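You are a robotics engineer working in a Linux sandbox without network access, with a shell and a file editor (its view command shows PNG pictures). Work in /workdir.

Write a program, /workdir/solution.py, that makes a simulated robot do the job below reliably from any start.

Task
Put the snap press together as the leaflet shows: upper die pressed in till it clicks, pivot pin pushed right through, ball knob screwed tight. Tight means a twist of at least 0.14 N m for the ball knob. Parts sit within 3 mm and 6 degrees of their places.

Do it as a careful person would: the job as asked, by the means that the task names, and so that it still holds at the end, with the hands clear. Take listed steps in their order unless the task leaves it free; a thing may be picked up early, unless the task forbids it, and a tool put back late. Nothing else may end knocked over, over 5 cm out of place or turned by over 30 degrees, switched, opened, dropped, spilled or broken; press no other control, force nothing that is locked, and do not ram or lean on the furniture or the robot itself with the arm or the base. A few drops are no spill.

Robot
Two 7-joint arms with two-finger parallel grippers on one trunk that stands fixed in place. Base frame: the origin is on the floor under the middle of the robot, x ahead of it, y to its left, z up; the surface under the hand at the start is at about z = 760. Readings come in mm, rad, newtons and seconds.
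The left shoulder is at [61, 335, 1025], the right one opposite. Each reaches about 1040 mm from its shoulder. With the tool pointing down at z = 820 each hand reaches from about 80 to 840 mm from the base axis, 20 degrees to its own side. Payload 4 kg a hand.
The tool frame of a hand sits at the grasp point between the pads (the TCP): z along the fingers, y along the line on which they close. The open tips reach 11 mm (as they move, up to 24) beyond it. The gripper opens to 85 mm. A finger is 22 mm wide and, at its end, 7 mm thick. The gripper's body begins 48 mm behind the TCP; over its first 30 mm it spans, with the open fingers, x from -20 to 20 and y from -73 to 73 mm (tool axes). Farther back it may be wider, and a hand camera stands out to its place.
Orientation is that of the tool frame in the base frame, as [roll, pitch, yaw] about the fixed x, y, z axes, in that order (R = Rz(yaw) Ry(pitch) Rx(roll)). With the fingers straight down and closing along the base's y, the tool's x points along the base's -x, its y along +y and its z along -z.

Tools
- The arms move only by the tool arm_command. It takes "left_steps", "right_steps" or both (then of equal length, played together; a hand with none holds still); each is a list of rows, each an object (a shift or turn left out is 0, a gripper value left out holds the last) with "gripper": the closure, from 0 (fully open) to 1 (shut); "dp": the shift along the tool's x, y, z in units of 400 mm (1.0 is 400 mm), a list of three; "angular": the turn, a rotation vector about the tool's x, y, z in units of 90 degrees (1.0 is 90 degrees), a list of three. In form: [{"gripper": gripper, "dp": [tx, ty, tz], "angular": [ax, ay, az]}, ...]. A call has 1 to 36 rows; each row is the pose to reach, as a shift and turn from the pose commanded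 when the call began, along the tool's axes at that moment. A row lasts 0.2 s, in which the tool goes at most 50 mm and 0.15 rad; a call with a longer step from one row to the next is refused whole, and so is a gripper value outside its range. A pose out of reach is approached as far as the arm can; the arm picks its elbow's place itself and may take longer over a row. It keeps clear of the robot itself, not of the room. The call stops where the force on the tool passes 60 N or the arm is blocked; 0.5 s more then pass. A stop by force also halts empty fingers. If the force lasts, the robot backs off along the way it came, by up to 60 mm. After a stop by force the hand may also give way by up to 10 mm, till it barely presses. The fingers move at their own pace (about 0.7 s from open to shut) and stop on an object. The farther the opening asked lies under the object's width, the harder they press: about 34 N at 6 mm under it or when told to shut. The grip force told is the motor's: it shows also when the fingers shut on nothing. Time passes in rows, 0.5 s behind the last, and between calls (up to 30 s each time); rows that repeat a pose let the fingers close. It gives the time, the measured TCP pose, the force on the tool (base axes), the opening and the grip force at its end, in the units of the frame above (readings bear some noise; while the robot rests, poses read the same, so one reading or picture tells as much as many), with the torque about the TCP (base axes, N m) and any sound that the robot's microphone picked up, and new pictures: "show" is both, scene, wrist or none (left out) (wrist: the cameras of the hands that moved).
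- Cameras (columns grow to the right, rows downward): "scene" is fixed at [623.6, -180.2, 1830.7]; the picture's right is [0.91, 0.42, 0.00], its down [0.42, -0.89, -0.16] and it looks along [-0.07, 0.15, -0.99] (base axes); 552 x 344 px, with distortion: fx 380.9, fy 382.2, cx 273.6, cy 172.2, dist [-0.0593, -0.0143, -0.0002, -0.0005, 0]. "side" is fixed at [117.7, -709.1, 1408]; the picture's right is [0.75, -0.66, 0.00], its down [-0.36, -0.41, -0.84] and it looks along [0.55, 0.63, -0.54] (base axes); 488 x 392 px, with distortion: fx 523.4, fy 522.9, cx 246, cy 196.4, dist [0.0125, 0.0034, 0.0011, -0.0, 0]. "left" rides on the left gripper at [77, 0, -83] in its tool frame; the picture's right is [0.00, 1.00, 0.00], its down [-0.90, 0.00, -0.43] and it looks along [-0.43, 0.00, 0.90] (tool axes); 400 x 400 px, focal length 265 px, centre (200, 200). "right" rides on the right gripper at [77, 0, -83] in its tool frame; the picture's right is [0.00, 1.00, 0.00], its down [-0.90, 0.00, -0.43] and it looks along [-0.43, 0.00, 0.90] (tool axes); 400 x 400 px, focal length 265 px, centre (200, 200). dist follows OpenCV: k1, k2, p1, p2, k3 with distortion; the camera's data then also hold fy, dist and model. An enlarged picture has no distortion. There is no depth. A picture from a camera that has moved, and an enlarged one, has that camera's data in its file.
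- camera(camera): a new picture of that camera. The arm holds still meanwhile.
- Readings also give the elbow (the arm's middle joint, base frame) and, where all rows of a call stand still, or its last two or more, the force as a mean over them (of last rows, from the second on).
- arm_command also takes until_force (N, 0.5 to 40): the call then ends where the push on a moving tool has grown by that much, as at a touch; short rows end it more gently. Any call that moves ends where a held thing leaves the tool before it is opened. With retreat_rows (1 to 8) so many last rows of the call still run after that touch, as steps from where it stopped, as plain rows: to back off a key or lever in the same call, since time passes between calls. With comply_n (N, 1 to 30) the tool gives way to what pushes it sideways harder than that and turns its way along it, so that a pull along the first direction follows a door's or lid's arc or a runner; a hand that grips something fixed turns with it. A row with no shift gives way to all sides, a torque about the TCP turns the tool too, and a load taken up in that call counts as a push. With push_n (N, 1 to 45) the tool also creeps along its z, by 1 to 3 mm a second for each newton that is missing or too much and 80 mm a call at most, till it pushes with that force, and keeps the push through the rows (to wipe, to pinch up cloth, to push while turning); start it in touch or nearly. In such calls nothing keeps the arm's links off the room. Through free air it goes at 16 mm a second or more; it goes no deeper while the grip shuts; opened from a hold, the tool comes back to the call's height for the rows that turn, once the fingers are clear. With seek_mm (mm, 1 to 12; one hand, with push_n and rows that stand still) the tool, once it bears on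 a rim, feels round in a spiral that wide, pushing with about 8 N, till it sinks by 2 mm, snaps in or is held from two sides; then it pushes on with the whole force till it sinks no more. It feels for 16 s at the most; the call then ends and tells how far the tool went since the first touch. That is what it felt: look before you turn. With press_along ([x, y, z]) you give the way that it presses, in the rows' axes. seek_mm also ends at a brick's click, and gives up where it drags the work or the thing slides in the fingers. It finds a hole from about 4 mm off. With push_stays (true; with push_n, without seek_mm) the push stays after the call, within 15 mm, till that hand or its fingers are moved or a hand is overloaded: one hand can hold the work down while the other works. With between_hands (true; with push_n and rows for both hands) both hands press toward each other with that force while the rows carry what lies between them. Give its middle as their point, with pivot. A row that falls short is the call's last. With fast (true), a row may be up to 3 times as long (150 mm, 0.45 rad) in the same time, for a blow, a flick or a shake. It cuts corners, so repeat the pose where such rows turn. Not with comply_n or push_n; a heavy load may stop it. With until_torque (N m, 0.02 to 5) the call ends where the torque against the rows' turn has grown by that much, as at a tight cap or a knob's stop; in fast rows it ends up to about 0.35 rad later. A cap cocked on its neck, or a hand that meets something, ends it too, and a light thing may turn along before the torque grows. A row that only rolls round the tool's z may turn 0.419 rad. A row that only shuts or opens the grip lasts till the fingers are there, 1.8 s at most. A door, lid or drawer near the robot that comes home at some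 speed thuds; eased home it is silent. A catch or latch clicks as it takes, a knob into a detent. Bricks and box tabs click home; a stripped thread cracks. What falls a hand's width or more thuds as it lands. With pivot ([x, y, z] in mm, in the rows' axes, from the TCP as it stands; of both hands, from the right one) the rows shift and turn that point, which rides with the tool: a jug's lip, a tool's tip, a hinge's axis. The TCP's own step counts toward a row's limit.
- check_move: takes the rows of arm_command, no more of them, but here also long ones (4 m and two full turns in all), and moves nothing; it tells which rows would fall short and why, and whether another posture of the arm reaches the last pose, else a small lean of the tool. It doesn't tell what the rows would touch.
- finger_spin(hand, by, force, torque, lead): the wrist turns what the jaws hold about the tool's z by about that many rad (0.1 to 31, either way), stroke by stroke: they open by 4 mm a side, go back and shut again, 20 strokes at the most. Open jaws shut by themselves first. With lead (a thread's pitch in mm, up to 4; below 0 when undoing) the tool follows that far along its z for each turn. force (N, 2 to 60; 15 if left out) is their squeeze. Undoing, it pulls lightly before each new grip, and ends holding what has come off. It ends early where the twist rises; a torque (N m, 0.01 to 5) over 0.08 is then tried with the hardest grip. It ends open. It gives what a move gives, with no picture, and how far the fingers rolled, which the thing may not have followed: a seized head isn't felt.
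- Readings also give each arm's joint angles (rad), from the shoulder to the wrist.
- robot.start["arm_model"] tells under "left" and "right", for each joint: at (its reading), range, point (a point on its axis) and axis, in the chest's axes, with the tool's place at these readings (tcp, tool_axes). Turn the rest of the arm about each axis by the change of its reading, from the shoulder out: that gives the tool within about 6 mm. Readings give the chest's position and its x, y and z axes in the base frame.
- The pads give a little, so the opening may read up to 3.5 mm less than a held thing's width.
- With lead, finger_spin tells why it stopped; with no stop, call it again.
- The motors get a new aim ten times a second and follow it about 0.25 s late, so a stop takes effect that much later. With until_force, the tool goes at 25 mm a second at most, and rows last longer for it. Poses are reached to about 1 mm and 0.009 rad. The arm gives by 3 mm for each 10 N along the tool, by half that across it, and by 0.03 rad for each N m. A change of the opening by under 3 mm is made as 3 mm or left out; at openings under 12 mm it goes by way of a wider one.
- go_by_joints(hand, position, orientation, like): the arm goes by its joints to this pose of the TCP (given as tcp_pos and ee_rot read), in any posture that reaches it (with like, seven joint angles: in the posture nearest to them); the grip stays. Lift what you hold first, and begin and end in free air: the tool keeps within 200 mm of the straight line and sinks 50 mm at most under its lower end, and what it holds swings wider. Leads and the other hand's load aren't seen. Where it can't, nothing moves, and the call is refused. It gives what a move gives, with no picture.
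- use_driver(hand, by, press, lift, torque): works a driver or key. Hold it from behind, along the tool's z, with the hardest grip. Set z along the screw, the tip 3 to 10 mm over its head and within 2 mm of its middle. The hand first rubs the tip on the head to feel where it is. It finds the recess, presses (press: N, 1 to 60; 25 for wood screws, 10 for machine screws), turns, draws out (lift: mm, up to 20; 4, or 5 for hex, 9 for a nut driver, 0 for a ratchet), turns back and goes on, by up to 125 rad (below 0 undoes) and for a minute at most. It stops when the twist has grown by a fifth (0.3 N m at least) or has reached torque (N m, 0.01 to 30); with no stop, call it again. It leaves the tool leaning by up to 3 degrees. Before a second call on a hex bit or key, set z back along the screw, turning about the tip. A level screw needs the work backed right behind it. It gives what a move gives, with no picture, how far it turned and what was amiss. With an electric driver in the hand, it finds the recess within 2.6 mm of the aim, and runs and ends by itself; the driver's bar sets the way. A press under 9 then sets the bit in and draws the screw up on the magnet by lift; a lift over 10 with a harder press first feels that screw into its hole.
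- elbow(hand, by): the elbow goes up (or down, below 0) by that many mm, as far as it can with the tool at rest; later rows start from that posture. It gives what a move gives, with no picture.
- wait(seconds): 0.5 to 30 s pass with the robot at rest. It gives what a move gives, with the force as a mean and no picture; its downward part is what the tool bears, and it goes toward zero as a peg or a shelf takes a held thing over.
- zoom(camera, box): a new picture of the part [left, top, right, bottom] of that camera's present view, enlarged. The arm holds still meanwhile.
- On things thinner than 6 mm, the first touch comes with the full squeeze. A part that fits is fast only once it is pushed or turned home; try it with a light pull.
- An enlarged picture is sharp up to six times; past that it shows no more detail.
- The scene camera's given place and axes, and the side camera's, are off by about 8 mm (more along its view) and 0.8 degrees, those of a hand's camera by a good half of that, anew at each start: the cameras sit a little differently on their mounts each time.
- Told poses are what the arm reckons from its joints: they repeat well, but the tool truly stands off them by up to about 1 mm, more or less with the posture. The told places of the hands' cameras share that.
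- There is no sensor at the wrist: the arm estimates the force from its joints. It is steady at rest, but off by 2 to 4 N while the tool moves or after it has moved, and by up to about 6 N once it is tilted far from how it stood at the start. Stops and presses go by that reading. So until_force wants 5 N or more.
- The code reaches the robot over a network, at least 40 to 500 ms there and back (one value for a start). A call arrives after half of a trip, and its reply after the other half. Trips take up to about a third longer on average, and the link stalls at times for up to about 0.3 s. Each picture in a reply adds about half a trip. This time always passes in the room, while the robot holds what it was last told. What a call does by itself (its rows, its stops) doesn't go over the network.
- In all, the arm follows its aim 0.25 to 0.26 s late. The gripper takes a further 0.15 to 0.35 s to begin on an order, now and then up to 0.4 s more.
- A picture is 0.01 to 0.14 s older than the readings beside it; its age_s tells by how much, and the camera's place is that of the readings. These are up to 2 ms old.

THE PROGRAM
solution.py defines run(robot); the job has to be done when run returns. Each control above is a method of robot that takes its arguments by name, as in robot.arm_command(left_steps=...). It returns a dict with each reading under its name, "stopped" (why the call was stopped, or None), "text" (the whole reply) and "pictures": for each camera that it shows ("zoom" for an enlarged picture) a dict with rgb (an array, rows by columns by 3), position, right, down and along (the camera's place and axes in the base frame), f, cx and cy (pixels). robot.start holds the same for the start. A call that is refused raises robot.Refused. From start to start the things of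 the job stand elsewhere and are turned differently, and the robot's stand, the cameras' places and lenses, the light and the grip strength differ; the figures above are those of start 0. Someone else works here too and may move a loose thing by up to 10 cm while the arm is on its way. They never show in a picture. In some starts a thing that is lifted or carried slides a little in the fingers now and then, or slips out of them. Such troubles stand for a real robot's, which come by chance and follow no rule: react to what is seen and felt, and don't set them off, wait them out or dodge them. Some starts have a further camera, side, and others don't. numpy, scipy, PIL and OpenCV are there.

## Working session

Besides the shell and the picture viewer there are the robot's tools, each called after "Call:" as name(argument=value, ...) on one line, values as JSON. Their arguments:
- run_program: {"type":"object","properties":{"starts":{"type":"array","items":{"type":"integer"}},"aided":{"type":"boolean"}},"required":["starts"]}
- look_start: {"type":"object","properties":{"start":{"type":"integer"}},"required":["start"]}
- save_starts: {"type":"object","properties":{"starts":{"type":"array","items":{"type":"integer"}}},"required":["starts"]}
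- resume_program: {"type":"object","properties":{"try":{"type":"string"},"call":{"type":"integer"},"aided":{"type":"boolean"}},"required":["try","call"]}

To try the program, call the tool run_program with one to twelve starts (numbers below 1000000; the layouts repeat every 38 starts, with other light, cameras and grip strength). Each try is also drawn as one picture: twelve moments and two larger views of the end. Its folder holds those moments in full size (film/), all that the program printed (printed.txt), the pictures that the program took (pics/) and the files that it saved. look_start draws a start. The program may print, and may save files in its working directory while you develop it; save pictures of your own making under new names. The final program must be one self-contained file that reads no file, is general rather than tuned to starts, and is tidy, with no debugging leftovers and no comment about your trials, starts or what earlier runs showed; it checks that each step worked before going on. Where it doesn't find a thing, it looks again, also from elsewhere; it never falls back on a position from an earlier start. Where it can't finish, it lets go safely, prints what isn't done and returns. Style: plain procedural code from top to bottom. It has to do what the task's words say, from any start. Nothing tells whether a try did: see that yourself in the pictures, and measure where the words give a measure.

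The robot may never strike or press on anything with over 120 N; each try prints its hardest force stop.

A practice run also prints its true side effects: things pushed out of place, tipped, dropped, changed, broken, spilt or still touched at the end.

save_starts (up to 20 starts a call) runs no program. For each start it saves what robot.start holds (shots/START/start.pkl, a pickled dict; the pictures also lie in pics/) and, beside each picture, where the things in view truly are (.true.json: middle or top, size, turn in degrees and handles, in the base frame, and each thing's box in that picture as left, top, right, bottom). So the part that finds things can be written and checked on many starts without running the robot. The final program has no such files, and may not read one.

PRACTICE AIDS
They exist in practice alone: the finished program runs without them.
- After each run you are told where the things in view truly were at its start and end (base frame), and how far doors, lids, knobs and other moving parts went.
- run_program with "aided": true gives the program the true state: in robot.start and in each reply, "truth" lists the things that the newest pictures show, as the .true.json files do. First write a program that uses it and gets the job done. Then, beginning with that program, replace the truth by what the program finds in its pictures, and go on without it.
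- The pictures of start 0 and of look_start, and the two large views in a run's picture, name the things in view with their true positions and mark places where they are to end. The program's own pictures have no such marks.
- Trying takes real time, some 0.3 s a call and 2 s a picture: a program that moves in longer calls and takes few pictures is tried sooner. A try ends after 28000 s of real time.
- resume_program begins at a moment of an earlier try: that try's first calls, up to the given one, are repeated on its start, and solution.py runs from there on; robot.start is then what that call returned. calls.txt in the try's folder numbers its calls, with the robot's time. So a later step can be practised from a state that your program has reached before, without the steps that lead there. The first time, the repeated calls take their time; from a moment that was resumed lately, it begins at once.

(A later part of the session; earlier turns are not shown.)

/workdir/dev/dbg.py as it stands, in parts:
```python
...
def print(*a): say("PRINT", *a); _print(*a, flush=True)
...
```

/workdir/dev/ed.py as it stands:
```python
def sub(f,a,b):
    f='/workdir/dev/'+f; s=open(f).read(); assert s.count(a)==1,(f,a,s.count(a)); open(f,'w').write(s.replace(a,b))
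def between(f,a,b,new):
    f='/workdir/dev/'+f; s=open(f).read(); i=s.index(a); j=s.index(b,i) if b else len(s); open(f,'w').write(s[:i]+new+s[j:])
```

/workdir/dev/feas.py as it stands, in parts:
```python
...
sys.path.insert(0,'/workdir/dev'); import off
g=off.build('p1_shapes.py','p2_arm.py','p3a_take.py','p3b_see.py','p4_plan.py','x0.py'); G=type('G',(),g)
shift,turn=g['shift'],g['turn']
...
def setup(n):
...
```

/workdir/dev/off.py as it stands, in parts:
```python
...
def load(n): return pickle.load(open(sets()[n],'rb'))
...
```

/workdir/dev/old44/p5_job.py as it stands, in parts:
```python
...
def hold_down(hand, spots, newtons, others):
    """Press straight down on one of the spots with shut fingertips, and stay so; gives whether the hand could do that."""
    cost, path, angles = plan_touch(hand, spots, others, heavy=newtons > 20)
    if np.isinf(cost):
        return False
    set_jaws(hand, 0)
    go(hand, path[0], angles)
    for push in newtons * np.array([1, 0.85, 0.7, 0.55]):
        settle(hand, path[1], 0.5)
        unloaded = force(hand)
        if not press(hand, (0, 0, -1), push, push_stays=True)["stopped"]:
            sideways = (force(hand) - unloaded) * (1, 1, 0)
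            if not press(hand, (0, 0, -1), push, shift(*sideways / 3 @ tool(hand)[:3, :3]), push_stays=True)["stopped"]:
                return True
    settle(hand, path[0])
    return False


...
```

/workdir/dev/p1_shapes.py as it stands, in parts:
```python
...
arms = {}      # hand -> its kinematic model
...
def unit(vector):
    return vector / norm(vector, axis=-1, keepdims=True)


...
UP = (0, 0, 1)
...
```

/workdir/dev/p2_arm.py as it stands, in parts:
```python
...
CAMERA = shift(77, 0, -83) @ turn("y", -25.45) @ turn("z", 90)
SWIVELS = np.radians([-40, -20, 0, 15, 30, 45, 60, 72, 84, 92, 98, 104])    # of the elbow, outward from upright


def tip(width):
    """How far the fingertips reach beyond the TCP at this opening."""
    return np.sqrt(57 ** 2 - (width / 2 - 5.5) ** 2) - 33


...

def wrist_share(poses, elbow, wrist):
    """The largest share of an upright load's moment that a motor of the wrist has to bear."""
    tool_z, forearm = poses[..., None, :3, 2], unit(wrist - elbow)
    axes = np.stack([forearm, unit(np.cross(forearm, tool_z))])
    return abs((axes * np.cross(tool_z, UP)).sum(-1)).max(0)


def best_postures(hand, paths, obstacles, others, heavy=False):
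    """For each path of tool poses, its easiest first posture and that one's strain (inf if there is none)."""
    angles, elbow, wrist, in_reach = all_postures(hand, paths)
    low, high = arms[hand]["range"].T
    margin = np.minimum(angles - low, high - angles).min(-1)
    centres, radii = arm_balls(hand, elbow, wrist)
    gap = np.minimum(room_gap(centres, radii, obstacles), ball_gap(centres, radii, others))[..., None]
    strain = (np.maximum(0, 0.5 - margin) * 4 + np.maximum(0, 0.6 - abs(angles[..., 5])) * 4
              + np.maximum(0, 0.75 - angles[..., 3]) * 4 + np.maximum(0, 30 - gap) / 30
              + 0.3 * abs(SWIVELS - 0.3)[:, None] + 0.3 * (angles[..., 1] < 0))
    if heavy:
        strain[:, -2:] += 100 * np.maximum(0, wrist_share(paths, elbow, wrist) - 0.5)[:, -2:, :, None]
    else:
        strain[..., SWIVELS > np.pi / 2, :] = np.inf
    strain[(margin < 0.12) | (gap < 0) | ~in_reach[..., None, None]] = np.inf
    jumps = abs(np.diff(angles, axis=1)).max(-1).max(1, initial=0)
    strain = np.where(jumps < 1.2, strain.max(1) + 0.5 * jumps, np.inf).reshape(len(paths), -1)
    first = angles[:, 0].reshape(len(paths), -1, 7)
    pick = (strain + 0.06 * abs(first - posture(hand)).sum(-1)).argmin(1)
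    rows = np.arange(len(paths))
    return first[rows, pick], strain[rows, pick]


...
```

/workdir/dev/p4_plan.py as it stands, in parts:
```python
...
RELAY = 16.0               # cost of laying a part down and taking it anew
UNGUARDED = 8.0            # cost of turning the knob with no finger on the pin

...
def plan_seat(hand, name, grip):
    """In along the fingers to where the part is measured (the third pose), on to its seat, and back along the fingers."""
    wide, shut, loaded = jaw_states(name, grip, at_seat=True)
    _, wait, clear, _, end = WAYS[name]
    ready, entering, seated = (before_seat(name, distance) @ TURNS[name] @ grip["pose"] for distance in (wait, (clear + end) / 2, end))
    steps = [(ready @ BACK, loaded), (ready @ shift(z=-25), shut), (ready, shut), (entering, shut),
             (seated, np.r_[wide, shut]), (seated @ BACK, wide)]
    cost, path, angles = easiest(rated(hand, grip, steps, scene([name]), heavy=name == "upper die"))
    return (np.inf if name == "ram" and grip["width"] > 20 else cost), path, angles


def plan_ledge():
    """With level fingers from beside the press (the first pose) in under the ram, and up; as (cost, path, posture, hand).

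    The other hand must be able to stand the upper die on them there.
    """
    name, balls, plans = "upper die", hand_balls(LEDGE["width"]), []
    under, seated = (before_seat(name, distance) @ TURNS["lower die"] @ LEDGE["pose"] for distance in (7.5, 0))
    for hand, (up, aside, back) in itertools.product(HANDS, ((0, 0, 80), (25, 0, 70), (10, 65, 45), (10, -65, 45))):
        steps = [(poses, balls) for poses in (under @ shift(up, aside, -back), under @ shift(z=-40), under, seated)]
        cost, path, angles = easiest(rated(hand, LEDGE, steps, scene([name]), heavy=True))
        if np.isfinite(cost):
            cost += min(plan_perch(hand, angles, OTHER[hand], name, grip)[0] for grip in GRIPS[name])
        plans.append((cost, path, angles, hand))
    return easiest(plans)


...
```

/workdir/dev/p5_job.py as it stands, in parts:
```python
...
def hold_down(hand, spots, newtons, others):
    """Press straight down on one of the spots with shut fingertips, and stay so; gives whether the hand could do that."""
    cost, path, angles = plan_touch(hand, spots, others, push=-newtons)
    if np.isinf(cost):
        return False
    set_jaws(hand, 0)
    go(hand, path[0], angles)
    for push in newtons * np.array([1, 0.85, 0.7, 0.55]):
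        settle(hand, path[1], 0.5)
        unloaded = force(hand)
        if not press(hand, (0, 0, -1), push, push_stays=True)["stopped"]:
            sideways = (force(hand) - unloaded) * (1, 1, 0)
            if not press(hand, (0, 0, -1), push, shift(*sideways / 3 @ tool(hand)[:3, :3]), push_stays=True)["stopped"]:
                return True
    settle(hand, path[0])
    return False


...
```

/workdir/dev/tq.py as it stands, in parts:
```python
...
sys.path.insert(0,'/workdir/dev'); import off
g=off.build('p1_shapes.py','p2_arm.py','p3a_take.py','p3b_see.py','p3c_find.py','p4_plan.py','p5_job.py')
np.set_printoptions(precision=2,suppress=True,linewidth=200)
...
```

```bash
cd /workdir/dev; mkdir -p old47; cp p*.py dbg.py old47/; cat off.py | head -40; cat x0.py; python3 - <<'E'
import json,glob,re
for n in range(20):
    T={}
    for f in glob.glob(f'/workdir/shots/{n}/**/*.true.json',recursive=True):
        d=json.load(open(f))
        for t in (d if isinstance(d,list) else d.get('things',[])): T[t['name']]=t
    t=T.get('snap press frame'); l=T.get('snap press leaflet')
    print(n,t and (t['centre'][:2],t['yaw']),l and (l['centre'][:2],l['yaw']))
E
```

```text
import sys,glob,pickle,json,os
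def build(*files):
    src="".join(open('/workdir/dev/'+f).read() for f in files); open('/tmp/sol_%d.py'%os.getpid(),'w').write(src)
    g={}; exec(compile(src,'/tmp/sol_%d.py'%os.getpid(),'exec'),g); return g
def sets():
    return {int(f.split('start')[1].split('/')[0]):f for f in sorted(glob.glob('/workdir/runs/02[345]_start*/views.pkl'))}
def load(n): return pickle.load(open(sets()[n],'rb'))
def mont(ims,cols,out,size=None):
    import cv2,numpy as np
    if size: ims=[cv2.resize(i,size,interpolation=cv2.INTER_AREA) for i in ims]
    ims=list(ims)
    while len(ims)%cols: ims.append(ims[0]*0)
    cv2.imwrite(out,np.vstack([np.hstack(ims[i:i+cols]) for i in range(0,len(ims),cols)])[...,::-1])
def prep(g,n):
    import numpy as np
    V=load(n)
    g['eyes'].update(scene=np.eye(4),left=np.eye(4),right=np.eye(4))
    for k,v in V.items():
        for w in (v if isinstance(v,list) else [v]):
            if isinstance(w,dict) and 'rgb' in w: w.setdefault('nudge',np.eye(4))
    T={g['NAMES'][k]:g['true_pose'](t) for k,t in V['truth'].items() if k in g['NAMES']}
    for k,t in V['truth'].items():
        if 'leaflet' in k: T['leaflet']=g['shift'](*t['centre'][:2],760)@g['turn']('z',t['yaw'])
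    return V,T
def overlay(g,view,poses,names=None,gamma=0.75,k=1):
    import numpy as np,cv2
    im=(255*(view['rgb']/255.)**gamma).astype(np.uint8).copy()
    if k!=1: im=cv2.resize(im,None,fx=k,fy=k,interpolation=cv2.INTER_CUBIC)
    for name in names or poses:
        P,W=g['outline'](name,poses,view)
        if len(P)==0: continue
        s,nr,sz=g['across'](view,P,W); ok=g['edge_gaps'](view,s,nr)[0]<1+0.4/sz
        for p,o in zip((s+0.5)*k-0.5,ok): cv2.circle(im,(int(round(p[0])),int(round(p[1]))),1 if k>1 else 0,(0,255,255) if o else (255,0,255),-1)
    return im

# ---- experiment helpers (aided)
import pickle, time
np.set_printoptions(precision=2, suppress=True, linewidth=170)
PICS = []
TRUTH = {}
NAMES = {"snap press frame": "frame", "lower die": "lower die", "return spring": "spring", "square ram": "ram", "press lever": "lever",
         "pivot pin": "pin", "upper die": "upper die", "ball knob": "knob", "die rack": "rack", "pin cradle": "cradle"}
_call = call
def call(control, **arguments):
    t = time.time()
    reply = _call(control, **arguments)
    for th in reply.get("truth") or []: TRUTH[th["name"]] = th
    link["n"] = link.get("n", 0) + 1
    if reply["stopped"] and "as much as was asked" not in reply["stopped"]: print("   [%d] stopped:" % link["n"], control, reply["stopped"])
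    extra = [l for l in reply["text"].split("\n") if not l.startswith(("left_", "right_", "time_s", "chest", "truth", "stop", "left joints", "right joints")) and len(l) < 400 and l.strip()]
    if extra and control not in ("zoom", "camera") and link.get("talk"): print("   [%d]" % link["n"], control, extra)
    return reply
def true_pose(th):
    n = NAMES[th["name"]]; c = th["centre"]; P = shift(c[0], c[1], th["foot_top_z"][0]) @ turn("z", th["yaw"])
    if n == "frame": P = P @ shift(x=-30)
    if n == "lever": P = P @ shift(87.5, 0, 11)
    if n == "pin": P = shift(*c) @ turn("z", th["yaw"]) @ turn("x", 90) @ shift(z=13)
    return P
def from_truth(robot):
    for th in robot.start["truth"]:
        TRUTH[th["name"]] = th
        if th["name"] in NAMES: things[NAMES[th["name"]]] = true_pose(th)
def show_truth(*names):
    call("camera", camera="scene")
    if "side" in eyes: call("camera", camera="side")
    for k, th in TRUTH.items():
        if any(n in k for n in names): print("   truth", k, th["centre"], th["yaw"], th["tilt"], th["foot_top_z"])
def xsnap(camera, P, half):
    pic = link["robot"].start["pictures"].get(camera) or call("camera", camera=camera)["pictures"][camera]
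    if camera in HANDS: C = tool(camera) @ CAMERA
    else:
        C = shift(*pic["position"]); C[:3, :3] = np.array([pic["right"], pic["down"], pic["along"]]).T
    q = placed(inv(C), [P])[0]; H, W = pic["rgb"].shape[:2]
    u, v = np.array([pic["cx"], pic["cy"]]) + pic["f"] * q[:2] / q[2]; w = min(max(W / 12, pic["f"] * half / q[2]), W / 2); h = w * H / W
    u = np.clip(u, w, W - w); v = np.clip(v, h, H - h)
    p = call("zoom", camera=camera, box=[float(u - w), float(v - h), float(u + w), float(v + h)])["pictures"]["zoom"]
    p["camera"] = camera; p["tools"] = {h: tool(h) for h in HANDS}; p["open"] = {h: opening(h) for h in HANDS}
    PICS.append(p); pickle.dump(PICS, open("pics.pkl", "wb"))
    return p
0 ([634.0, -166.0], 126.0) None
1 ([573.0, 75.0], -40.0) None
2 ([597.0, 15.0], 107.0) None
3 ([587.0, 18.0], -94.0) None
4 ([630.0, -119.0], -84.0) None
5 ([627.0, -74.0], 171.0) None
6 ([554.0, -156.0], -178.0) None
7 ([615.0, -107.0], -48.0) None
8 ([630.0, -2.0], -116.0) None
9 ([655.0, 28.0], 176.0) None
10 ([641.0, -29.0], 101.0) None
11 None None
12 ([670.0, 8.0], 42.0) None
13 ([676.0, -90.0], -87.0) None
14 ([571.0, -111.0], 53.0) ([850.0, 2.0], -105.0)
15 ([648.0, 39.0], -54.0) ([738.0, 303.0], -56.0)
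16 ([663.0, -32.0], 72.0) None
17 ([668.0, -139.0], 30.0) None
18 ([509.0, -96.0], -91.0) None
19 ([467.0, -26.0], -83.0) None
```

```bash
cd /workdir/dev; cat ed.py; python3 - <<'E'
from ed import *
between('p2_arm.py','def wrist_share(','def best_postures(','''def strength(hand, poses, elbow, wrist, push):
    """How hard, in N, each posture can press up (or down, for a push below 0) before a motor gives out or the arm sags too far."""
    links = np.stack(np.broadcast_arrays(unit(elbow - arms[hand]["shoulder"]), unit(wrist - elbow), poses[..., None, :3, 2]))
    upper, fore, last = links
    axes = unit(np.stack([np.cross(UP, upper), upper, np.cross(upper, fore), fore, np.cross(fore, last)]) + 1e-9)
    moments = np.einsum("j...k,l...k->...jl", axes, np.cross(links, UP)) * CARRIED
    levers, weights = moments @ (arms[hand]["lengths"] + (0, 0, 15)) / 1000 + 1e-9, moments @ WEIGHTS
    spare = (MOTORS - np.sign(levers * push) * weights) / abs(levers)
    return np.minimum(spare.min(-1), SAG / (1000 * levers ** 2 / STIFFNESS).sum(-1))


''')
sub('p2_arm.py','''of the elbow, outward from upright
''','''of the elbow, outward from upright
# For the five joints that bear an upright load: which of upper arm, forearm and hand each carries, its limit in N m, and its N m per rad.
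CARRIED = np.array([(1, 1, 1), (1, 1, 1), (0, 1, 1), (0, 0, 1), (0, 0, 1)])
MOTORS, STIFFNESS = np.array([40, 40, 40, 9, 9]), np.array([840, 840, 840, 430, 430])
WEIGHTS = np.array([23.1, 11.1, 4.7])      # N m that each link adds when it is level
SAG = 37.0                                 # mm behind its aim at which the arm counts as blocked
''')
sub('p2_arm.py','''    if heavy:
        strain[:, -2:] += 100 * np.maximum(0, wrist_share(paths, elbow, wrist) - 0.5)[:, -2:, :, None]
''','''    if push:
        strain[:, -2] += 1.5 * np.maximum(0, abs(push) - strength(hand, paths[:, -2], elbow[:, -2], wrist[:, -2], push))[..., None]
''')
import re
for f in ('p2_arm.py','p4_plan.py','p5_job.py'):
    s=open(f).read(); s=s.replace('heavy=False','push=0').replace('heavy=name == "upper die"','push=SNAP * (name == "upper die")').replace('heavy=True','push=SNAP').replace('heavy=newtons > 20','push=-newtons')
    s=re.sub(r'\bheavy\b','push',s); open(f,'w').write(s)
sub('p4_plan.py','''UNGUARDED =''','''SNAP = 36.0                # N that an arm should have for the upper die
UNGUARDED =''')
E
grep -n "push\b" p2_arm.py p4_plan.py | cut -c1-170
cat > st.py <<'E'
from feas import *
np.set_printoptions(precision=2,suppress=True,linewidth=200)
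def S(h,q,push):
    T,P,A=g['forward'](g['arms'][h],q); return float(g['strength'](h,T,P[:,3:4],P[:,5:6],push)[0,0])
def place(x,y,yaw):
    setup(0); th=g['things']; L=shift(910+max(0,x-650),-50,760)@turn('z',-108); th.clear(); th['leaflet']=L
    th['frame']=shift(x,y,760)@turn('z',yaw)@shift(x=-30)
    for n in ('lower die','spring','ram'): g['fitted'][n]=g['SEATS'][n]
def low(h,ledge=False):
    name='upper die'
    if ledge:
        balls=g['hand_balls'](8); under,seated=(g['before_seat'](name,d)@g['TURNS']['lower die']@g['LEDGE']['pose'] for d in (7.5,0)); pl=[]
        for up,aside,back in ((0,0,80),(25,0,70),(10,65,45),(10,-65,45)):
            pl.append(g['easiest'](g['rated'](h,g['LEDGE'],[(p,balls) for p in (under@shift(up,aside,-back),under@shift(z=-40),under,seated)],g['scene']([name]),push=g['SNAP'])))
        c,path,q=g['easiest'](pl); at=path[-1]
    else:
        c,path,q=g['easiest'](g['plan_seat'](h,name,gr) for gr in g['GRIPS'][name][:6]); at=path[-2]
    if np.isinf(c): return '   --   '
    q=g['exact_postures'](h,at,q[None])[0]; o=g['OTHER'][h]
    c2,p2,q2=g['plan_touch'](o,[g['things']['frame']@shift(z=200)],g['robot_balls'](o,q),push=-40)
    return '%s%2.0f/%2.0f c%4.1f'%(h[0],S(h,q,1),0 if np.isinf(c2) else S(o,g['exact_postures'](o,p2[1],q2[None])[0],-1),c)
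if __name__=='__main__':
    setup(0); print(S('left',[0.07,1.88,-1.4,1.32,0.59,-0.66,1.17],1),S('left',[0.68,0.76,-0.31,1.11,0.85,0.88,-1.1],-1))
    for x,y in ((723,-258),(662,-193),(696,-70),(526,-155),(467,-26),(670,40)):
        for yaw in (-90,0,90,180):
            place(x,y,yaw); print(x,y,yaw,'|',low('left'),low('right'),'| ledge',low('left',1),low('right',1),flush=True)
E
time python3 st.py
```

```text
def sub(f,a,b):
    f='/workdir/dev/'+f; s=open(f).read(); assert s.count(a)==1,(f,a,s.count(a)); open(f,'w').write(s.replace(a,b))
def between(f,a,b,new):
    f='/workdir/dev/'+f; s=open(f).read(); i=s.index(a); j=s.index(b,i) if b else len(s); open(f,'w').write(s[:i]+new+s[j:])
p2_arm.py:170:def strength(hand, poses, elbow, wrist, push):
p2_arm.py:171:    """How hard, in N, each posture can press up (or down, for a push below 0) before a motor gives out or the arm sags too far."""
p2_arm.py:177:    spare = (MOTORS - np.sign(levers * push) * weights) / abs(levers)
p2_arm.py:181:def best_postures(hand, paths, obstacles, others, push=0):
p2_arm.py:191:    if push:
p2_arm.py:192:        strain[:, -2] += 1.5 * np.maximum(0, abs(push) - strength(hand, paths[:, -2], elbow[:, -2], wrist[:, -2], push))[..., None]
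p2_arm.py:400:def rate_paths(hand, paths, bodies, obstacles, least, others, push=0):
p2_arm.py:414:        angles[good], strain = best_postures(hand, paths[good], obstacles, others, push)
p4_plan.py:101:def rated(hand, grip, steps, obstacles, push=0, other_angles=None):
p4_plan.py:105:    costs, angles = rate_paths(hand, paths, [balls for _, balls in steps], obstacles, 0.5, others, push)
p4_plan.py:130:    cost, path, angles = easiest(rated(hand, grip, steps, scene([name]), push=SNAP * (name == "upper die")))
p4_plan.py:143:        cost, path, angles = easiest(rated(hand, LEDGE, steps, scene([name]), push=SNAP))
p4_plan.py:179:def plan_touch(hand, spots, others, push=0):
p4_plan.py:185:    costs, angles = rate_paths(hand, paths, [hand_balls(0)] * 2, scene(), 1.5, others, push)
18.10276631289658 37.336759100323796
723 -258 -90 | l20/49 c27.2 r27/37 c15.8 | ledge l19/49 c29.0 r41/37 c 3.0
723 -258 0 | l20/55 c26.3 r44/37 c 0.8 | ledge l20/55 c28.5 r40/37 c 2.1
723 -258 90 | l 9/51 c41.2 r35/33 c 0.5 | ledge l10/51 c42.0 r35/33 c 2.1
723 -258 180 | l11/46 c39.9 r19/33 c24.9 | ledge l13/46 c39.3 r32/33 c 5.8
662 -193 -90 | l36/56 c 2.0 r28/40 c13.7 | ledge l37/56 c 3.5 r25/40 c18.6
662 -193 0 | l36/62 c 1.5 r35/42 c 0.8 | ledge l37/62 c 3.4 r42/42 c 2.2
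662 -193 90 | l14/59 c33.5 r45/40 c 1.7 | ledge l16/59 c32.0 r36/40 c 2.1
662 -193 180 | l25/52 c19.3 r30/41 c 9.1 | ledge l28/52 c17.8 r34/41 c 2.6
696 -70 -90 | l40/46 c 1.6 r29/41 c12.5 | ledge l43/46 c 2.3 r23/41 c21.6
696 -70 0 | l41/52 c 1.9 r43/42 c 0.8 | ledge l37/52 c 2.1 r40/42 c 2.1
696 -70 90 | l19/50 c26.7 r36/43 c 0.5 | ledge l21/50 c24.3 r34/43 c 2.1
696 -70 180 | l30/44 c10.0 r35/43 c 0.6 | ledge l36/44 c 4.9 r38/43 c 2.1
526 -155 -90 | l42/67 c 1.8 r26/52 c16.9 | ledge l38/67 c 2.1 r25/52 c18.9
526 -155 0 | l35/70 c 0.9 r58/52 c 1.7 | ledge l43/70 c 2.3 r37/52 c 2.2
526 -155 90 | l19/70 c25.5 r47/45 c 0.8 | ledge l17/70 c29.1 r40/45 c 2.3
526 -155 180 | l41/66 c 1.6 r46/47 c 1.2 | ledge l39/66 c 2.1 r40/47 c 2.2
467 -26 -90 | l52/66 c 1.6 r20/62 c24.7 | ledge l34/66 c 2.2 r18/66 c29.3
467 -26 0 | l36/69 c 0.5 r35/67 c 1.2 | ledge l40/69 c 2.2 r39/67 c 2.3
467 -26 90 | l24/70 c20.4 r46/64 c 1.1 | ledge l18/70 c29.2 r33/64 c 2.2
467 -26 180 | l48/65 c 1.5 r47/64 c 1.1 | ledge l37/65 c 2.1 r38/64 c 2.2
670 40 -90 | l43/42 c 0.8 r21/52 c24.8 | ledge l45/42 c 2.4 r22/52 c23.6
670 40 0 | l43/48 c 1.6 r42/52 c 1.9 | ledge l39/48 c 2.1 r40/52 c 2.1
670 40 90 | l30/46 c12.3 r41/47 c 1.7 | ledge l24/46 c18.9 r35/47 c 2.1
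670 40 180 | l43/41 c 0.7 r39/45 c 1.5 | ledge l38/41 c 2.1 r38/45 c 2.8
real	0m17.926s
user	0m20.466s
sys	0m0.315s
```

```bash
cd /workdir/dev; sed -n '/^def outline/,$p' p3b_see.py | sed -n '/^def support/,$p' | head -230; sed -n '/^LOOKS/,/^}/p' p3b_see.py | cut -c1-200 | head -24
```

```text
def support(name, poses, view):
    """The share of the thing's outline that the view bears out, and the length of that outline in mm."""
    points, ways = outline(name, poses, view)
    if len(points) < 8:
        return 0.0, 0.0
    spots, normals, sizes = across(view, points, ways)
    return float(np.mean(edge_gaps(view, spots, normals)[0] < 1 + 0.4 / sizes)), 5 * sizes.sum()


def borne_out(name, poses, views):
    """The share of the thing's outline that the views bear out together, and the length of that outline."""
    shares, lengths = np.array([support(name, poses, view) for view in views]).T
    return shares @ lengths / (lengths.sum() + 5), lengths.sum()


def snap(name, poses, views, axes, spread):
    """The pose, within about the spread along and about the axes, whose outline best meets the edges."""
    seen = []
    for view in views:
        points, ways = outline(name, poses, view, 8)
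        if len(points):
            spots, normals, sizes = across(view, points, ways)
            rates = [pixels(view, placed(axes @ twist(change) @ inv(axes), points)) - spots for change in np.eye(6)]
            seen.append((view, spots, normals, sizes, np.reshape(rates, (6, -1))))
    if not seen:
        return poses[name]
    tries = np.r_[np.zeros((1, 6)), chance.normal(0, 1, (1500, 6))]
    for blur, scatter in ((2.0, 0.45), (1.4, 0.25), (1.0, 0.12), (0.7, 0.06), (0.5, 0)):
        meets = [np.exp(-0.5 * (edge_gaps(view, spots + (tries * spread @ rates).reshape(len(tries), -1, 2), normals)
                                / np.maximum(blur / sizes, 1)) ** 2).mean(0) for view, spots, normals, sizes, rates in seen]
        best = tries[np.argsort(0.004 * (tries ** 2).sum(1) - np.hstack(meets).mean(1))[:30]]
        tries = np.r_[best, np.repeat(best, 20, 0) + chance.normal(0, scatter, (600, 6))]
    return axes @ twist(best[0] * spread) @ inv(axes) @ poses[name]


def fit(views, poses, free, reaches=(2.5, 1.5, 0.8, 0.6), calibrate=False):
    """Refine the poses of the free things (name -> axes, spread, expected pose), and the views' cameras."""
    poses = dict(poses)
    cameras = [views[0]["camera"]] if calibrate else []
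    spreads = np.concatenate([spread for _, spread, _ in free.values()] + [NUDGE] * len(views) + [MOUNTING] * calibrate)

    def amount(pose):
        return np.r_[pose[:3, 3], np.degrees(rotation_of(pose))]

    def rates(axes, points, normals):
        local = normals @ axes[:3, :3]
        return np.c_[local, np.radians(np.cross(placed(inv(axes), points), local))]

    for reach in reaches:
        rows, errors, weights = [np.zeros((0, len(spreads)))], [[]], [[]]
        for (k, (name, (axes, _, _))), (v, view) in itertools.product(enumerate(free.items()), enumerate(views)):
            points, ways = outline(name, poses, view)
            if len(points) > 3:
                spots, normals, sizes = across(view, points, ways)
                offsets, clear = nearest_edges(view, spots, normals, max(2, round(reach / np.median(sizes))))
                eye = eye_of(view)
                normals = np.c_[normals, -(normals * (spots + 0.5 - view["centre"])).sum(1) / view["f"]] @ eye[:3, :3].T
                row = np.zeros((len(points), len(spreads) // 6, 6))
                row[:, k] = rates(axes, points, normals)
                row[:, len(free) + v] = -rates(eye, points, normals)
                if calibrate:
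                    row[:, -1] = row[:, len(free) + v]
                rows.append(row.reshape(len(points), -1))
                errors.append(offsets * sizes)
                weights.append(clear / (0.3 + sizes) ** 2)
        rows, errors, weights = np.vstack(rows), np.concatenate(errors), np.concatenate(weights)
        present = np.concatenate([amount(inv(axes) @ poses[name] @ inv(expected) @ axes) for name, (axes, _, expected) in free.items()]
                                 + [amount(view["nudge"]) for view in views] + [amount(eyes[camera]) for camera in cameras])
        change = np.zeros(len(spreads))
        for _ in range(8):
            weighted = rows.T * (weights / (1 + ((errors - rows @ change) / (0.3 * reach)) ** 2))
            change = np.linalg.solve(weighted @ rows + np.diag(spreads ** -2.0), weighted @ errors - present / spreads ** 2)
        moves = iter([twist(part) for part in change.reshape(-1, 6)])
        for name, (axes, _, _) in free.items():
            poses[name] = axes @ next(moves) @ inv(axes) @ poses[name]
        for view in views:
            view["nudge"] = view["nudge"] @ next(moves)
        for camera in cameras:
            eyes[camera] = eyes[camera] @ next(moves)
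    return poses


NUDGE = np.array([0.6, 0.6, 0.6, 0.1, 0.1, 0.1])
MOUNTING = np.array([5, 5, 7, 0.5, 0.5, 0.5])
STANDING = np.array([6, 6, 0.5, 0.1, 0.1, 6])
LYING = np.array([4, 4, 4, 4, 4, 8])
FALLEN = np.array([3, 3, 3, 12, 12, 12])
ASKEW = np.array([4, 4, 5, 0.7, 0.7, 0.5])


def refined(name, pose, views, known, spread):
    """The thing's pose from a rough one."""
    axes = shift(*middle_of(name, pose)) @ turn("z", heading(pose))
    squares = placed(inv(axes), corners(name, pose)) ** 2
    radii = np.sqrt((squares.sum(1, keepdims=True) - squares).max(0))
    spread = np.r_[spread[:3], np.minimum(spread[3:], np.degrees(6 / radii))]
    poses = {**known, name: pose}
    for part in (1, 0.6, 0.3):
        poses[name] = snap(name, poses, views, axes, spread * part)
    return fit(views, poses, {name: (axes, spread, pose)})[name]


def recognise(name, views, middle, reach, known, guesses=()):
    """The pose of a thing that rests in a plain way within reach of middle, and how well the views bear it out."""
    best, most = (None, 0), 0
    found = candidates(name, views[-1], middle, reach, ~covered(views[-1], rivals(name, known)))
    likely = [(score, rough) for score, rough in found[:5] if score > max(0.15, found[0][0] - 0.3)]
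    for score, rough in likely + [(max(found[0][0] - 0.1, 0), guess) for guess in guesses]:
        spread = STANDING if rough[2, 2] > 0.999 and name != "lever" else LYING
        copies = [dict(view) for view in views]
        pose = refined(name, rough, copies, known, spread)
        share, length = borne_out(name, {**known, name: pose}, copies)
        merit = (share - 0.4) * length * (score + 0.5)
        if merit > most:
            best, most = (pose, share), merit
    return best


def scan(name, views, poses, offsets, count):
    """Of all these poses, each moved by all the offsets, a few unlike ones whose outlines best meet the views' edges."""
    middle, layouts, found = middle_of(name, poses[0]), [], []
    for view in views:
        pixel = norm(middle - eye_of(view)[:3, 3]) / view["f"]
        step = max(1, int(1.6 / pixel))
        near = np.exp(-0.5 * (edge_maps(view)[2][..., ::step, ::step] * np.float32(pixel / 5 / 2)) ** 2).mean(0)
        near = np.pad([layer - 0.6 * cv2.GaussianBlur(layer, (0, 0), 8 / pixel / step) for layer in near], ((0, 0), (201, 201), (201, 201)))
        moves = np.round((pixels(view, middle + offsets) - pixels(view, middle[None])) / step).clip(-200, 200).astype(int)
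        moves, index = np.unique(moves @ (1, near.shape[2]), return_inverse=True)
        layouts.append(({**view, "robot": view["robot"][view["robot"][:, 3] > 20]}, pixel, step, near, moves, index))
    for pose in poses:
        scores = np.where(lowest(name, pose) + offsets[:, 2] > TABLE - 3, 0.0, -9.0)
        for view, pixel, step, near, moves, index in layouts:
            points, ways = outline(name, {name: pose}, view, 3 / pixel)
            if len(points) > 8:
                spots, normals, _ = across(view, points, ways)
                columns, rows = (np.round(spots / step).astype(int) + 201).T
                scores += near.take(np.ravel_multi_index((direction_of(normals), rows, columns), near.shape)[:, None] + moves).mean(0)[index]
        found.append((scores.max(), shift(*offsets[scores.argmax()]) @ pose))
    picks, ends = [], corners(name, LEVEL) * (1 if name == "lever" else UP)
    for _, pose in sorted(found, key=lambda entry: -entry[0]):
        if len(picks) < count and all(abs(placed(pose - other, ends)).max() > 6 for other in picks):
            picks.append(pose)
    return picks


def attitudes(name):
    """Turns that between them cover every way in which the part may lie."""
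    count = int(np.clip(np.ptp(corners(name, LEVEL), axis=0).max() ** 2 / 22, 80, 600))
    rolls = {"lever": [turn("z", angle) @ FLAT for angle in (0, 90, 180, 270)], "ram": [LEVEL, turn("z", 45)]}.get(name, [LEVEL])
    tilts = np.degrees(np.arccos(np.linspace(1, 0 if name == "spring" else -1, count)))
    return [turn("z", 137.5 * k) @ turn("y", tilt) @ roll for k, tilt in enumerate(tilts) for roll in rolls]


def tint(name, pose, view):
    """How much more of the part's colour shows inside its outline than round about."""
    whole = draw(view["rgb"].shape[:2], [pixels(view, placed(pose, piece["points"])) for piece in SHAPES[name]["solids"]])
    band = grown(whole, 5 * view["f"] / norm(pose[:3, 3] - eye_of(view)[:3, 3])) & (whole == 0)
    colour = colours(view)[LOOKS[name][0]]
    return (colour * whole).sum() / (whole.sum() + 1) - 0.5 * (colour * band).sum() / (band.sum() + 1)


def recognise_fallen(name, views, middle, reach, known, guesses=()):
    """The pose of a part that may lie or lean in any way within reach of middle, and how well the views bear it out."""
    centre, size = np.r_[middle[:2], max(TABLE + 25, middle[2] - 30)], np.ptp(corners(name, LEVEL), axis=0)
    steps = np.arange(-reach, reach + 1, 2.0)
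    offsets = grid(steps, steps, np.arange(-20, 50, 2.0))
    gaps = room_gap((centre + offsets)[:, None], np.zeros(1), known)
    offsets = offsets[(gaps < max(size) / 2 + 4) & (gaps > -2)]
    poses = [shift(*centre) @ attitude @ shift(*-middle_of(name, LEVEL)) for attitude in attitudes(name)]
    best, most = (None, 0), 0
    for rough in scan(name, views, poses, offsets, 10) + list(guesses):
        copies = [dict(view) for view in views]
        pose = refined(name, refined(name, rough, copies, known, FALLEN), copies, known, FALLEN / 2)
        share, length = borne_out(name, {**known, name: pose}, copies)
        colour = np.mean([tint(name, pose, view) for view in views])
        merit = (share - 0.4) * length ** 0.5 * (colour + 0.3)
        if merit > most and colour > 0.1 and lowest(name, pose) > TABLE - 4:
            best, most = (pose, share), merit
    return best


def add_cradle():
    """Add the cradle, which is told by the pin that lies level in it."""
    if "pin" in things and abs(things["pin"][2, 3] - TABLE - 17.7) < 4 and abs(things["pin"][2, 2]) < 0.1:
        cradle = shift(*things["pin"][:2, 3], TABLE) @ turn("z", heading(things["pin"] @ FLAT)) @ shift(x=21)
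        if norm((cradle - things.get("cradle", cradle))[:3, 3]) < 40:
            things["cradle"] = cradle


def add_rack(view):
    """Add or move the rack, which is told by the parts that stand in it."""
    racks = [shift(*things[name][:2, 3], TABLE) @ turn("z", angle) @ shift(x=45)
             for name, height in (("ram", 6), ("knob", 26)) if name in things and abs(things[name][2, 3] - TABLE - height) < 3
             for angle in range(0, 360, 6)]

    def shown(rack):
        return support("rack", {**things, "rack": rack}, view)[0]

    def merit(rack):
        holes = placed(rack, grid((-45, 0, 45), 0, 0))[:, :2]
        parts = [things[name][:2, 3] for name in ("ram", "knob", "lower die") if name in things]
        return ramp(cdist(holes, parts).min(1), 15, 0).sum() + shown(rack)

    if racks and ("rack" not in things or shown(things["rack"]) < 0.4):
        rack = refined("rack", max(racks, key=merit), [dict(view)], things, STANDING / 2)
        if "rack" not in things or shown(rack) > 0.55:
            things["rack"] = rack


def calibrate(views):
    """Correct a camera's mounting from its views of the frame; gives the frame's pose."""
    return fit(views, things, {"frame": (things["frame"], STANDING * (5, 5, 0.3, 0.3, 0.3, 1), things["frame"])},
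               (1.5, 1, 1, 0.8, 0.6), calibrate=True)["frame"]


def align(view, poses, rough, spread):
    """Nudge the view's camera so that the frame, which shows at about the rough pose, shows in its place."""
    seen = refined("frame", rough, [view], poses if rough is poses["frame"] else {}, spread)
    view["nudge"] = view["nudge"] @ inv(eye_of(view)) @ poses["frame"] @ inv(seen) @ eye_of(view)
    return support("frame", poses, view)[0] > 0.55


def sight_frame(view):
    """Find the frame in a view whose camera may be far off, and align the view with it; gives whether that worked."""
    pose, share = recognise("frame", [view], middle_of("frame", things["frame"]), 45, {})
    return share > 0 and align(view, things, pose, ASKEW)
LOOKS = {
    "leaflet": ("print", [(LEVEL, 0, 60, 0)]),
    "frame": ("green", [(LEVEL, 1.6, 48, 0)]),
    "knob": ("red", [(LEVEL, 26, 1, 0), (LEVEL, 0, 1, 0.05)]),
    "lower die": ("brass", [(LEVEL, 10.5, 1, 0), (LEVEL, 0, 1, 0.02), (DOWN, 0, 1, 0.1), (FLAT, 0, 12, 0.1)]),
    "lever": ("steel", [(LEVEL, 8.2, 90, 0), (LEVEL, 0, 90, 0), (turn("x", 90), 0, 90, 0), (turn("x", -90), 0, 90, 0)]),
    "ram": ("steel", [(turn("z", angle), 6, 1, 0) for angle in (0, 22.5, 45, 67.5)] + [(DOWN, 0, 1, 0.2), (turn("y", 84), 0, 36, 0.1)]),
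    "spring": ("dark", [(LEVEL, 0, 1, 0), (FLAT, 0, 12, 0.1)]),
    "pin": ("grey", [(FLAT, 8.7, 36, 0), (turn("y", 82), 0, 36, 0.05), (DOWN, 0, 1, 0.3)]),
    "upper die": ("grey", [(LEVEL, 0, 1, 0), (FLAT, 0, 12, 0.1)]),
    "rest": ("beech", [(LEVEL, 0, 60, 0)]),
}
```

```bash
cd /workdir/runs; python3 - <<'E'
import glob,re,collections
R=collections.defaultdict(list)
for f in sorted(glob.glob('04[0-7]_start*/log.txt')):
    L=open(f).read().split('\n')
    for a,b in zip(L,L[1:]):
        m=re.search(r'_m_(\w+) moved.* sup \[([^\]]*)\]',a)
        if m:
            s=[float(x) for x in m.group(2).split()]
            R[m.group(1),'check' in b].append((round(sum(s)/len(s),2),s,f.split('/')[0]))
for k,v in sorted(R.items()):
    v.sort(); print(k,len(v),'median',v[len(v)//2][0],[(s,f[-8:]) for _,s,f in v[:4]])
E
```

```text
('knob', False) 30 median 0.98 [([1.0, 0.71, 0.47], '_start85'), ([1.0, 0.82, 0.59], '_start85'), ([1.0, 0.82, 0.77], '_start85'), ([0.99, 0.95, 0.91], 'start116')]
('knob', True) 81 median 0.99 [([1.0, 0.95], '_start83'), ([0.96, 1.0], '_start92'), ([0.99, 0.98], '_start90'), ([1.0, 0.97], 'start114')]
('lever', False) 36 median 0.94 [([0.86, 0.81], 'start119'), ([0.69, 0.95, 0.96], 'start119'), ([0.95, 0.89, 0.82], '_start90'), ([0.85, 0.96, 0.9], '_start26')]
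('lever', True) 35 median 0.95 [([0.74, 0.39], '_start21'), ([0.71, 0.8], 'start119'), ([0.94, 0.77], '_start83'), ([0.96, 0.75], '_start24')]
('lowerdie', False) 33 median 0.97 [([1.0, 0.89, 0.8], '_start90'), ([1.0, 0.87, 0.86], '_start92'), ([0.82, 0.98, 0.99], '_start26'), ([0.84, 0.97, 0.98], '_start24')]
('lowerdie', True) 28 median 1.0 [([0.85, 0.98], '_start24'), ([1.0, 0.92], '_start92'), ([0.99, 0.99], 'start115'), ([0.99, 0.99], 'start119')]
('pin', False) 28 median 0.96 [([0.89, 0.76, 0.93], '_start89'), ([0.88, 0.78, 0.98], 'start118'), ([0.93, 0.89, 0.92], '_start25'), ([0.88, 0.93, 0.98], 'start155')]
('pin', True) 131 median 0.97 [([1.0, 0.33], '_start21'), ([0.91, 0.84], '_start92'), ([0.8, 1.0], '_start86'), ([0.98, 0.82], '_start21')]
('ram', False) 59 median 0.93 [([0.79], '_start26'), ([0.8], 'start129'), ([0.9, 0.81, 0.75], 'start132'), ([0.84, 0.82, 0.85], '_start24')]
('ram', True) 47 median 0.92 [([0.85, 0.78], '_start27'), ([0.83, 0.81], '_start27'), ([0.83, 0.84], '_start27'), ([0.81, 0.89], '_start27')]
('spring', False) 28 median 0.85 [([0.86, 0.7, 0.74], '_start83'), ([0.97, 0.49, 0.92], 'start115'), ([1.0, 0.68, 0.72], '_start85'), ([0.97, 0.6, 0.85], '_start90')]
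('spring', True) 34 median 0.91 [([0.78, 0.61], '_start91'), ([0.97, 0.66], '_start90'), ([0.65, 1.0], '_start91'), ([1.0, 0.64], '_start86')]
('upperdie', False) 99 median 0.97 [([0.07, 0.77, 0.97], '_start23'), ([0.98, 0.96, 0.73], '_start85'), ([1.0, 0.97, 0.71], '_start85'), ([1.0, 0.99, 0.69], 'start114')]
('upperdie', True) 29 median 0.98 [([0.8, 0.95], 'start116'), ([0.93, 0.94], '_start85'), ([1.0, 0.9], '_start89'), ([0.94, 0.99], 'start115')]
```

```bash
cd /workdir/runs; cut -c1-235 047_start23/log.txt | sed -n '/===== upper die/,/===== lever/p' | grep -v "survey\|press [lr]" | head -30; echo; cut -c1-235 047_start23/log.txt | sed -n '/===== tighten/,$p' | grep -v survey | head -50
```

```text
[308 631s] ===== upper die
[319 650s]  v16_r_upperdie [613.2 158.8 772.4] z[ 0. -0.  1.] sup 0.97 
[319 650s]  examine upper die [613. 159. 772.] True
[319 651s]  plan left stem slope 89 cost 7.8 8
[322 656s]  last_look left upper die [-0.3   0.3   0.02]
[330 667s] PRINT upper die: the fingers missed the upper die
[330 667s] ===== recover
[363 717s]  v18_m_ram moved [ 0.42 -0.58 -0.24] [ 0.1  0.1 -0.1] sup [0.83 0.93] [0.79 0.86] frame moved [ 0.3 -0.7] 
[363 717s]  check ram -0.29 d[-0.14  0.55 -0.29] tilt[ 0.2 -0.1] yaw -0.1 
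[363 717s] ===== upper die
[372 731s]  v19_r_upperdie None 
[375 735s]  v20_r_upperdie None 
[381 747s]  v21_r_upperdie None 
[381 747s]  examine upper die [613. 159. 772.] False
[392 761s]  novelties [array([544., 151.])]
[400 777s]  v23_r_upperdie [547.1 149.9 772.2] z[ 0. -0.  1.] sup 0.96 
[400 777s]  examine upper die [547. 148. 772.] True
[400 779s]  plan left stem slope 89 cost 8.0 12
[404 789s]  last_look left upper die [-0.1  -0.25  0.15]
[416 801s]  grip left upper die 16.8 -> 8.0 [ 1.3  1.4 -0.9]
[418 805s]  hand_over left [615. 149. 849.]
[431 831s]  v24_m_upperdie moved [-1.03 -0.1   0.56] [-1.8  0.6  0.2] sup [1.   0.96] [0.86 0.  ] frame moved [0.7 0.4] 
[439 843s]  grip right upper die 30.1 -> 21.1 [ 3.3 -2.7  0.3]
[486 946s]  v25_m_upperdie moved [-1.06  0.5   0.01] [-0.1 -1.3  0.2] sup [0.07 0.77 0.97] [0.69 0.79 0.9 ] frame moved [-1.3 -0.3] 
[499 987s]  hold_down left 40 True [-2.3  6.3 40.3] slope 48
[508 1013s]  ease r went 1.8 short 1.54 F [ 1.36 -3.48  0.79]
[509 1020s]  TEXT heard: snap
[533 1067s]  v26_m_upperdie moved [ 0.41  0.51 -0.61] [ 0.2  1.  -0.1] sup [1. 1.] [0.88 0.9 ] frame moved [0.9 0.7] 
[533 1067s]  check upper die -0.42 d[-0.47 -0.25 -0.42] tilt[ 1.  -0.2] yaw 0.1 
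[533 1067s] ===== lever

[770 1482s] ===== tighten
[786 1504s]  v36_m_pin moved [ 0.24  0.68 -0.19] [0.7 0.1 0. ] sup [0.96 0.96] [0.9  0.89] frame moved [-0.4  0.5] lever d[-0.11 -0.51 -0.06] tilt[-0.   0.4] yaw -0.1 [1.   0.97]
[786 1504s]  check pin 0.72 d[ 0.74 -0.25  0.72] tilt[ 0.4 -0.6] yaw 0.0 
[805 1555s]  last_look left knob [0.46 0.41 0.1 ]
[823 1602s]  centre_knob left 75 guard 1.1 [ 4.6 -3.1  5.1]
[833 1708s] PRINT tightening: the fingers lost the knob
[833 1708s] ===== recover
[835 1720s]  ease r went 52.5 short 2.48 F [-0.7  -2.05  3.4 ]
[871 1778s]  v38_m_knob moved [ 0.09 -6.52  1.41] [ 1.5 -0.5 -0.1] sup [1.   0.99] [0.85 0.  ] frame moved [0.1 0.3] lever d[-0.24 -0.32 -0.13] tilt[-0.   0.4] yaw 2.0 [0.8  0.97]
[871 1778s]  check knob 6.96 d[ 0.14 -0.27  6.96] tilt[-0.1 -1.4] yaw -2.0 
[871 1778s] ===== tighten
[887 1804s]  v39_m_pin moved [-0.68 -0.14  0.26] [ 0.1 -1.6 -0. ] sup [0.92 1.  ] [0.93 0.85] frame moved [ 0.1 -0.4] lever d[-0.24 -0.32 -0.13] tilt[-0.   0.4] yaw 2.0 [0.97 0.99]
[887 1804s]  check pin 0.57 d[-0.06 -0.34  0.57] tilt[-1.2 -0.7] yaw -0.0 
[915 1874s]  last_look left knob [0.58 0.45 0.12]
[929 1917s]  centre_knob left 75 guard 1.2 [ 4.7 -3.1  4.9]
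[935 1977s]  stroke 90/4.5 twist 0.17 heard: snap
[939 2023s] PRINT tightening: the fingers lost the knob
[939 2023s] ===== recover
[940 2030s]  ease l went 52.3 short 2.65 F [ 2.37 -1.76  0.59]
[941 2035s]  ease r went 52.3 short 2.70 F [-1.49 -1.42  1.5 ]
[977 2096s]  v41_m_knob moved [-0.21 -7.29  2.2 ] [ 1.1 -0.3 -0.1] sup [1.   0.99] [0.78 0.89] frame moved [ 0.8 -0.2] lever d[-1.23  1.22 -0.3 ] tilt[-0.  -0.5] yaw 3.1 [0.84 0.99]
[977 2096s]  check knob 6.50 d[0.03 1.   6.5 ] tilt[-0.4 -1.5] yaw -2.8 
[977 2096s] ===== tighten
[987 2112s]  v42_m_pin moved [-0.28 -0.1  -0.96] [0.3 1.2 0. ] sup [0.97 1.  ] [0.85 0.9 ] frame moved [-0.1  0.5] lever d[-1.23  1.22 -0.3 ] tilt[-0.  -0.5] yaw 3.1 [0.41 0.73]
[987 2112s]  check pin 0.21 d[-0.3  -0.54  0.21] tilt[-0.2 -1. ] yaw 0.0 
[998 2128s]  last_look right knob [ 1.29 -0.42 -0.06]
[1008 2140s]  centre_knob right 75 guard None [0.8 0.4 0.8]
[1062 2394s]  stroke 35/4.5 twist 0.30 heard: snap
[1064 2400s]  stroke 25/4.5 twist 0.36 heard: snap
[1072 2408s]  v43_m_knob moved [0.   0.32 0.32] [-0.9  0.3 -0.1] sup [1. 1.] [0.98 0.  ] frame moved [ 0.1 -1. ] lever d[-0.26  0.69 -0.09] tilt[-0.  -0.1] yaw -0.0 [0.97 0.82]
[1072 2408s]  check knob 0.50 d[0.21 0.82 0.5 ] tilt[-0.  -1.1] yaw 0.1 
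[1072 2408s] ===== straighten
[1083 2422s]  v44_m_pin moved [-0.66 -0.27 -0.22] [-0.2 -0.1  0. ] sup [0.9  0.94] [0.92 0.94] frame moved [-0.7  0.3] lever d[-0.26  0.69 -0.09] tilt[-0.  -0.1] yaw -0.0 [0.93 0.76]
[1083 2422s]  check pin 0.74 d[-0.23 -0.94  0.74] tilt[-0.6 -0.7] yaw 0.0 
[1087 2427s] PRINT The press is put together.
```

```bash
cd /workdir/runs; cut -c1-235 047_start24/log.txt | sed -n '/===== tighten/,$p' | grep -v survey | head -30; echo; grep -h "centre_knob" 04[67]_start*/log.txt | sed 's/^\[[^]]*\] *//' | cut -c1-50 | tr '\n' ';'
```

```text
[775 1459s] ===== tighten
[780 1467s]  v38_m_pin moved [ 0.32 -0.46  1.  ] [ 0.3 -0.3  0. ] sup [0.98 0.97] [0.94 0.93] frame moved [ 0.1 -0.4] lever d[ 0.42 -0.5  -0.12] tilt[-0.   0.6] yaw 0.9 [0.98 0.88]
[780 1467s]  check pin 0.78 d[-0.36 -0.89  0.78] tilt[ 0.1 -0.8] yaw 0.0 
[796 1492s]  last_look left knob [1.78 0.69 0.82]
[808 1510s]  centre_knob left 90 guard 1.0 [-0.7  0.5 -1.2]
[816 1565s]  stroke 90/4.5 twist 0.23 heard: snap
[822 1605s]  stroke 90/4.5 twist 0.21 heard: snap
[832 1671s]  stroke 90/4.5 twist 0.16 heard: snap
[834 1686s]  stroke 90/4.5 twist 0.22 heard: snap
[840 1722s]  stroke 90/4.5 twist 0.12 heard: snap
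[849 1801s]  STOPPED arm_command stopped in row 24 (left hand): the held thing left the tool; the commanded pose is now the measured one
[850 1804s] PRINT tightening: the fingers lost the knob
[850 1804s] ===== recover
[851 1808s]  ease l went 52.1 short 2.88 F [ 1.28  0.75 -1.2 ]
[888 1863s]  v40_m_knob moved [0.2  5.85 2.27] [-1.3 -0.2 -0. ] sup [0.98 1.  ] [0.92 0.  ] frame moved [ 1.  -0.6] lever d[-1.03  0.43 -0.16] tilt[-0.   0.4] yaw -0.8 [0.24 0.81]
[888 1863s]  check knob 2.65 d[0.05 3.24 2.65] tilt[-0.1  1.2] yaw 1.6 
[888 1863s] ===== tighten
[896 1877s]  v41_m_pin moved [-0.54  0.08  0.32] [ 0.3  0.1 -0. ] sup [0.98 0.92] [0.82 0.92] frame moved [-0.6  0. ] lever d[-1.03  0.43 -0.16] tilt[-0.   0.4] yaw -0.8 [0.81 0.85]
[896 1877s]  check pin 1.45 d[-0.44 -0.78  1.45] tilt[-0.1 -1.1] yaw 0.0 
[914 1907s]  v42_m_pin moved [-0.16 -0.52 -0.04] [ 0.4 -0.4 -0. ] sup [0.98 1.  ] [0.81 0.95] frame moved [-0.3  0.1] lever d[-1.03  0.43 -0.16] tilt[-0.   0.4] yaw -0.8 [0.89 0.74]
[914 1907s]  check pin 0.11 d[ 0.15 -0.52  0.11] tilt[-0.4 -0.4] yaw -0.1 
[931 1935s]  last_look left knob [3.17 0.9  1.43]
[946 1954s]  centre_knob left 90 guard 0.8 [-0.4 -0.6 -0.7]
[994 2159s]  stroke 35/4.5 twist 0.25 heard: snap
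[996 2167s]  stroke 25/4.5 twist 0.30 heard: snap
[1008 2184s]  v43_m_knob moved [0.79 1.83 0.49] [-0.3  0.   0.1] sup [1. 1.] [0. 0.] frame moved [-0.  0.] lever d[ 0.26 -0.56 -0.1 ] tilt[-0.   0.4] yaw -0.8 [0.98 0.99]
[1008 2184s]  check knob 0.60 d[ 0.5  -0.36  0.6 ] tilt[-0.1  1.5] yaw 1.7 
[1008 2184s] ===== straighten
[1019 2202s]  last_look left knob [1.97 0.37 0.69]
[1034 2221s]  centre_knob left 90 guard 0.8 [-1.  -2.1  2.4]

centre_knob right 75 guard 0.9 [ 2.1  0.3 -2.2];centre_knob right 75 guard 0.9 [ 0.4 -1.1 -2.5];centre_knob right 75 guard 1.1 [ 1.7  1.3 -0.1];centre_knob right 60 guard 1.1 [ 0.1 -1.8  1.5];centre_knob right 60 guard 0.9 [0.6 2.8 2.9];centre_knob right 60 guard 0.9 [1.8 2.2 2.3];centre_knob right 45 guard 1.1 [ 0.1  0.5 -3. ];centre_knob right 45 guard 1.1 [-0.1  0.2 -3.9];centre_knob left 90 guard 1.0 [ 0.6  2.4 -2.6];centre_knob left 90 guard 0.9 [ 2.3  3.  -1. ];centre_knob left 90 guard 1.0 [ 0.3 -1.6  0.8];centre_knob left 90 guard 1.0 [-1.9 -0.5  0.1];centre_knob left 90 guard 1.0 [-1.6 -0.9  1.9];centre_knob right 75 guard None [0.  1.  1.9];centre_knob left 90 guard 0.9 [-1.1  2.2 -3. ];centre_knob left 75 guard 1.1 [ 4.6 -3.1  5.1];centre_knob left 75 guard 1.2 [ 4.7 -3.1  4.9];centre_knob right 75 guard None [0.8 0.4 0.8];centre_knob left 90 guard 1.0 [-0.7  0.5 -1.2];centre_knob left 90 guard 0.8 [-0.4 -0.6 -0.7];centre_knob left 90 guard 0.8 [-1.  -2.1  2.4];centre_knob right 75 guard None [-1.3  2.3 -2. ];centre_knob right 75 guard 1.0 [ 2.1  2.2 -1.1];centre_knob right 75 guard 1.0 [ 1.8  3.1 -1.6];
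```

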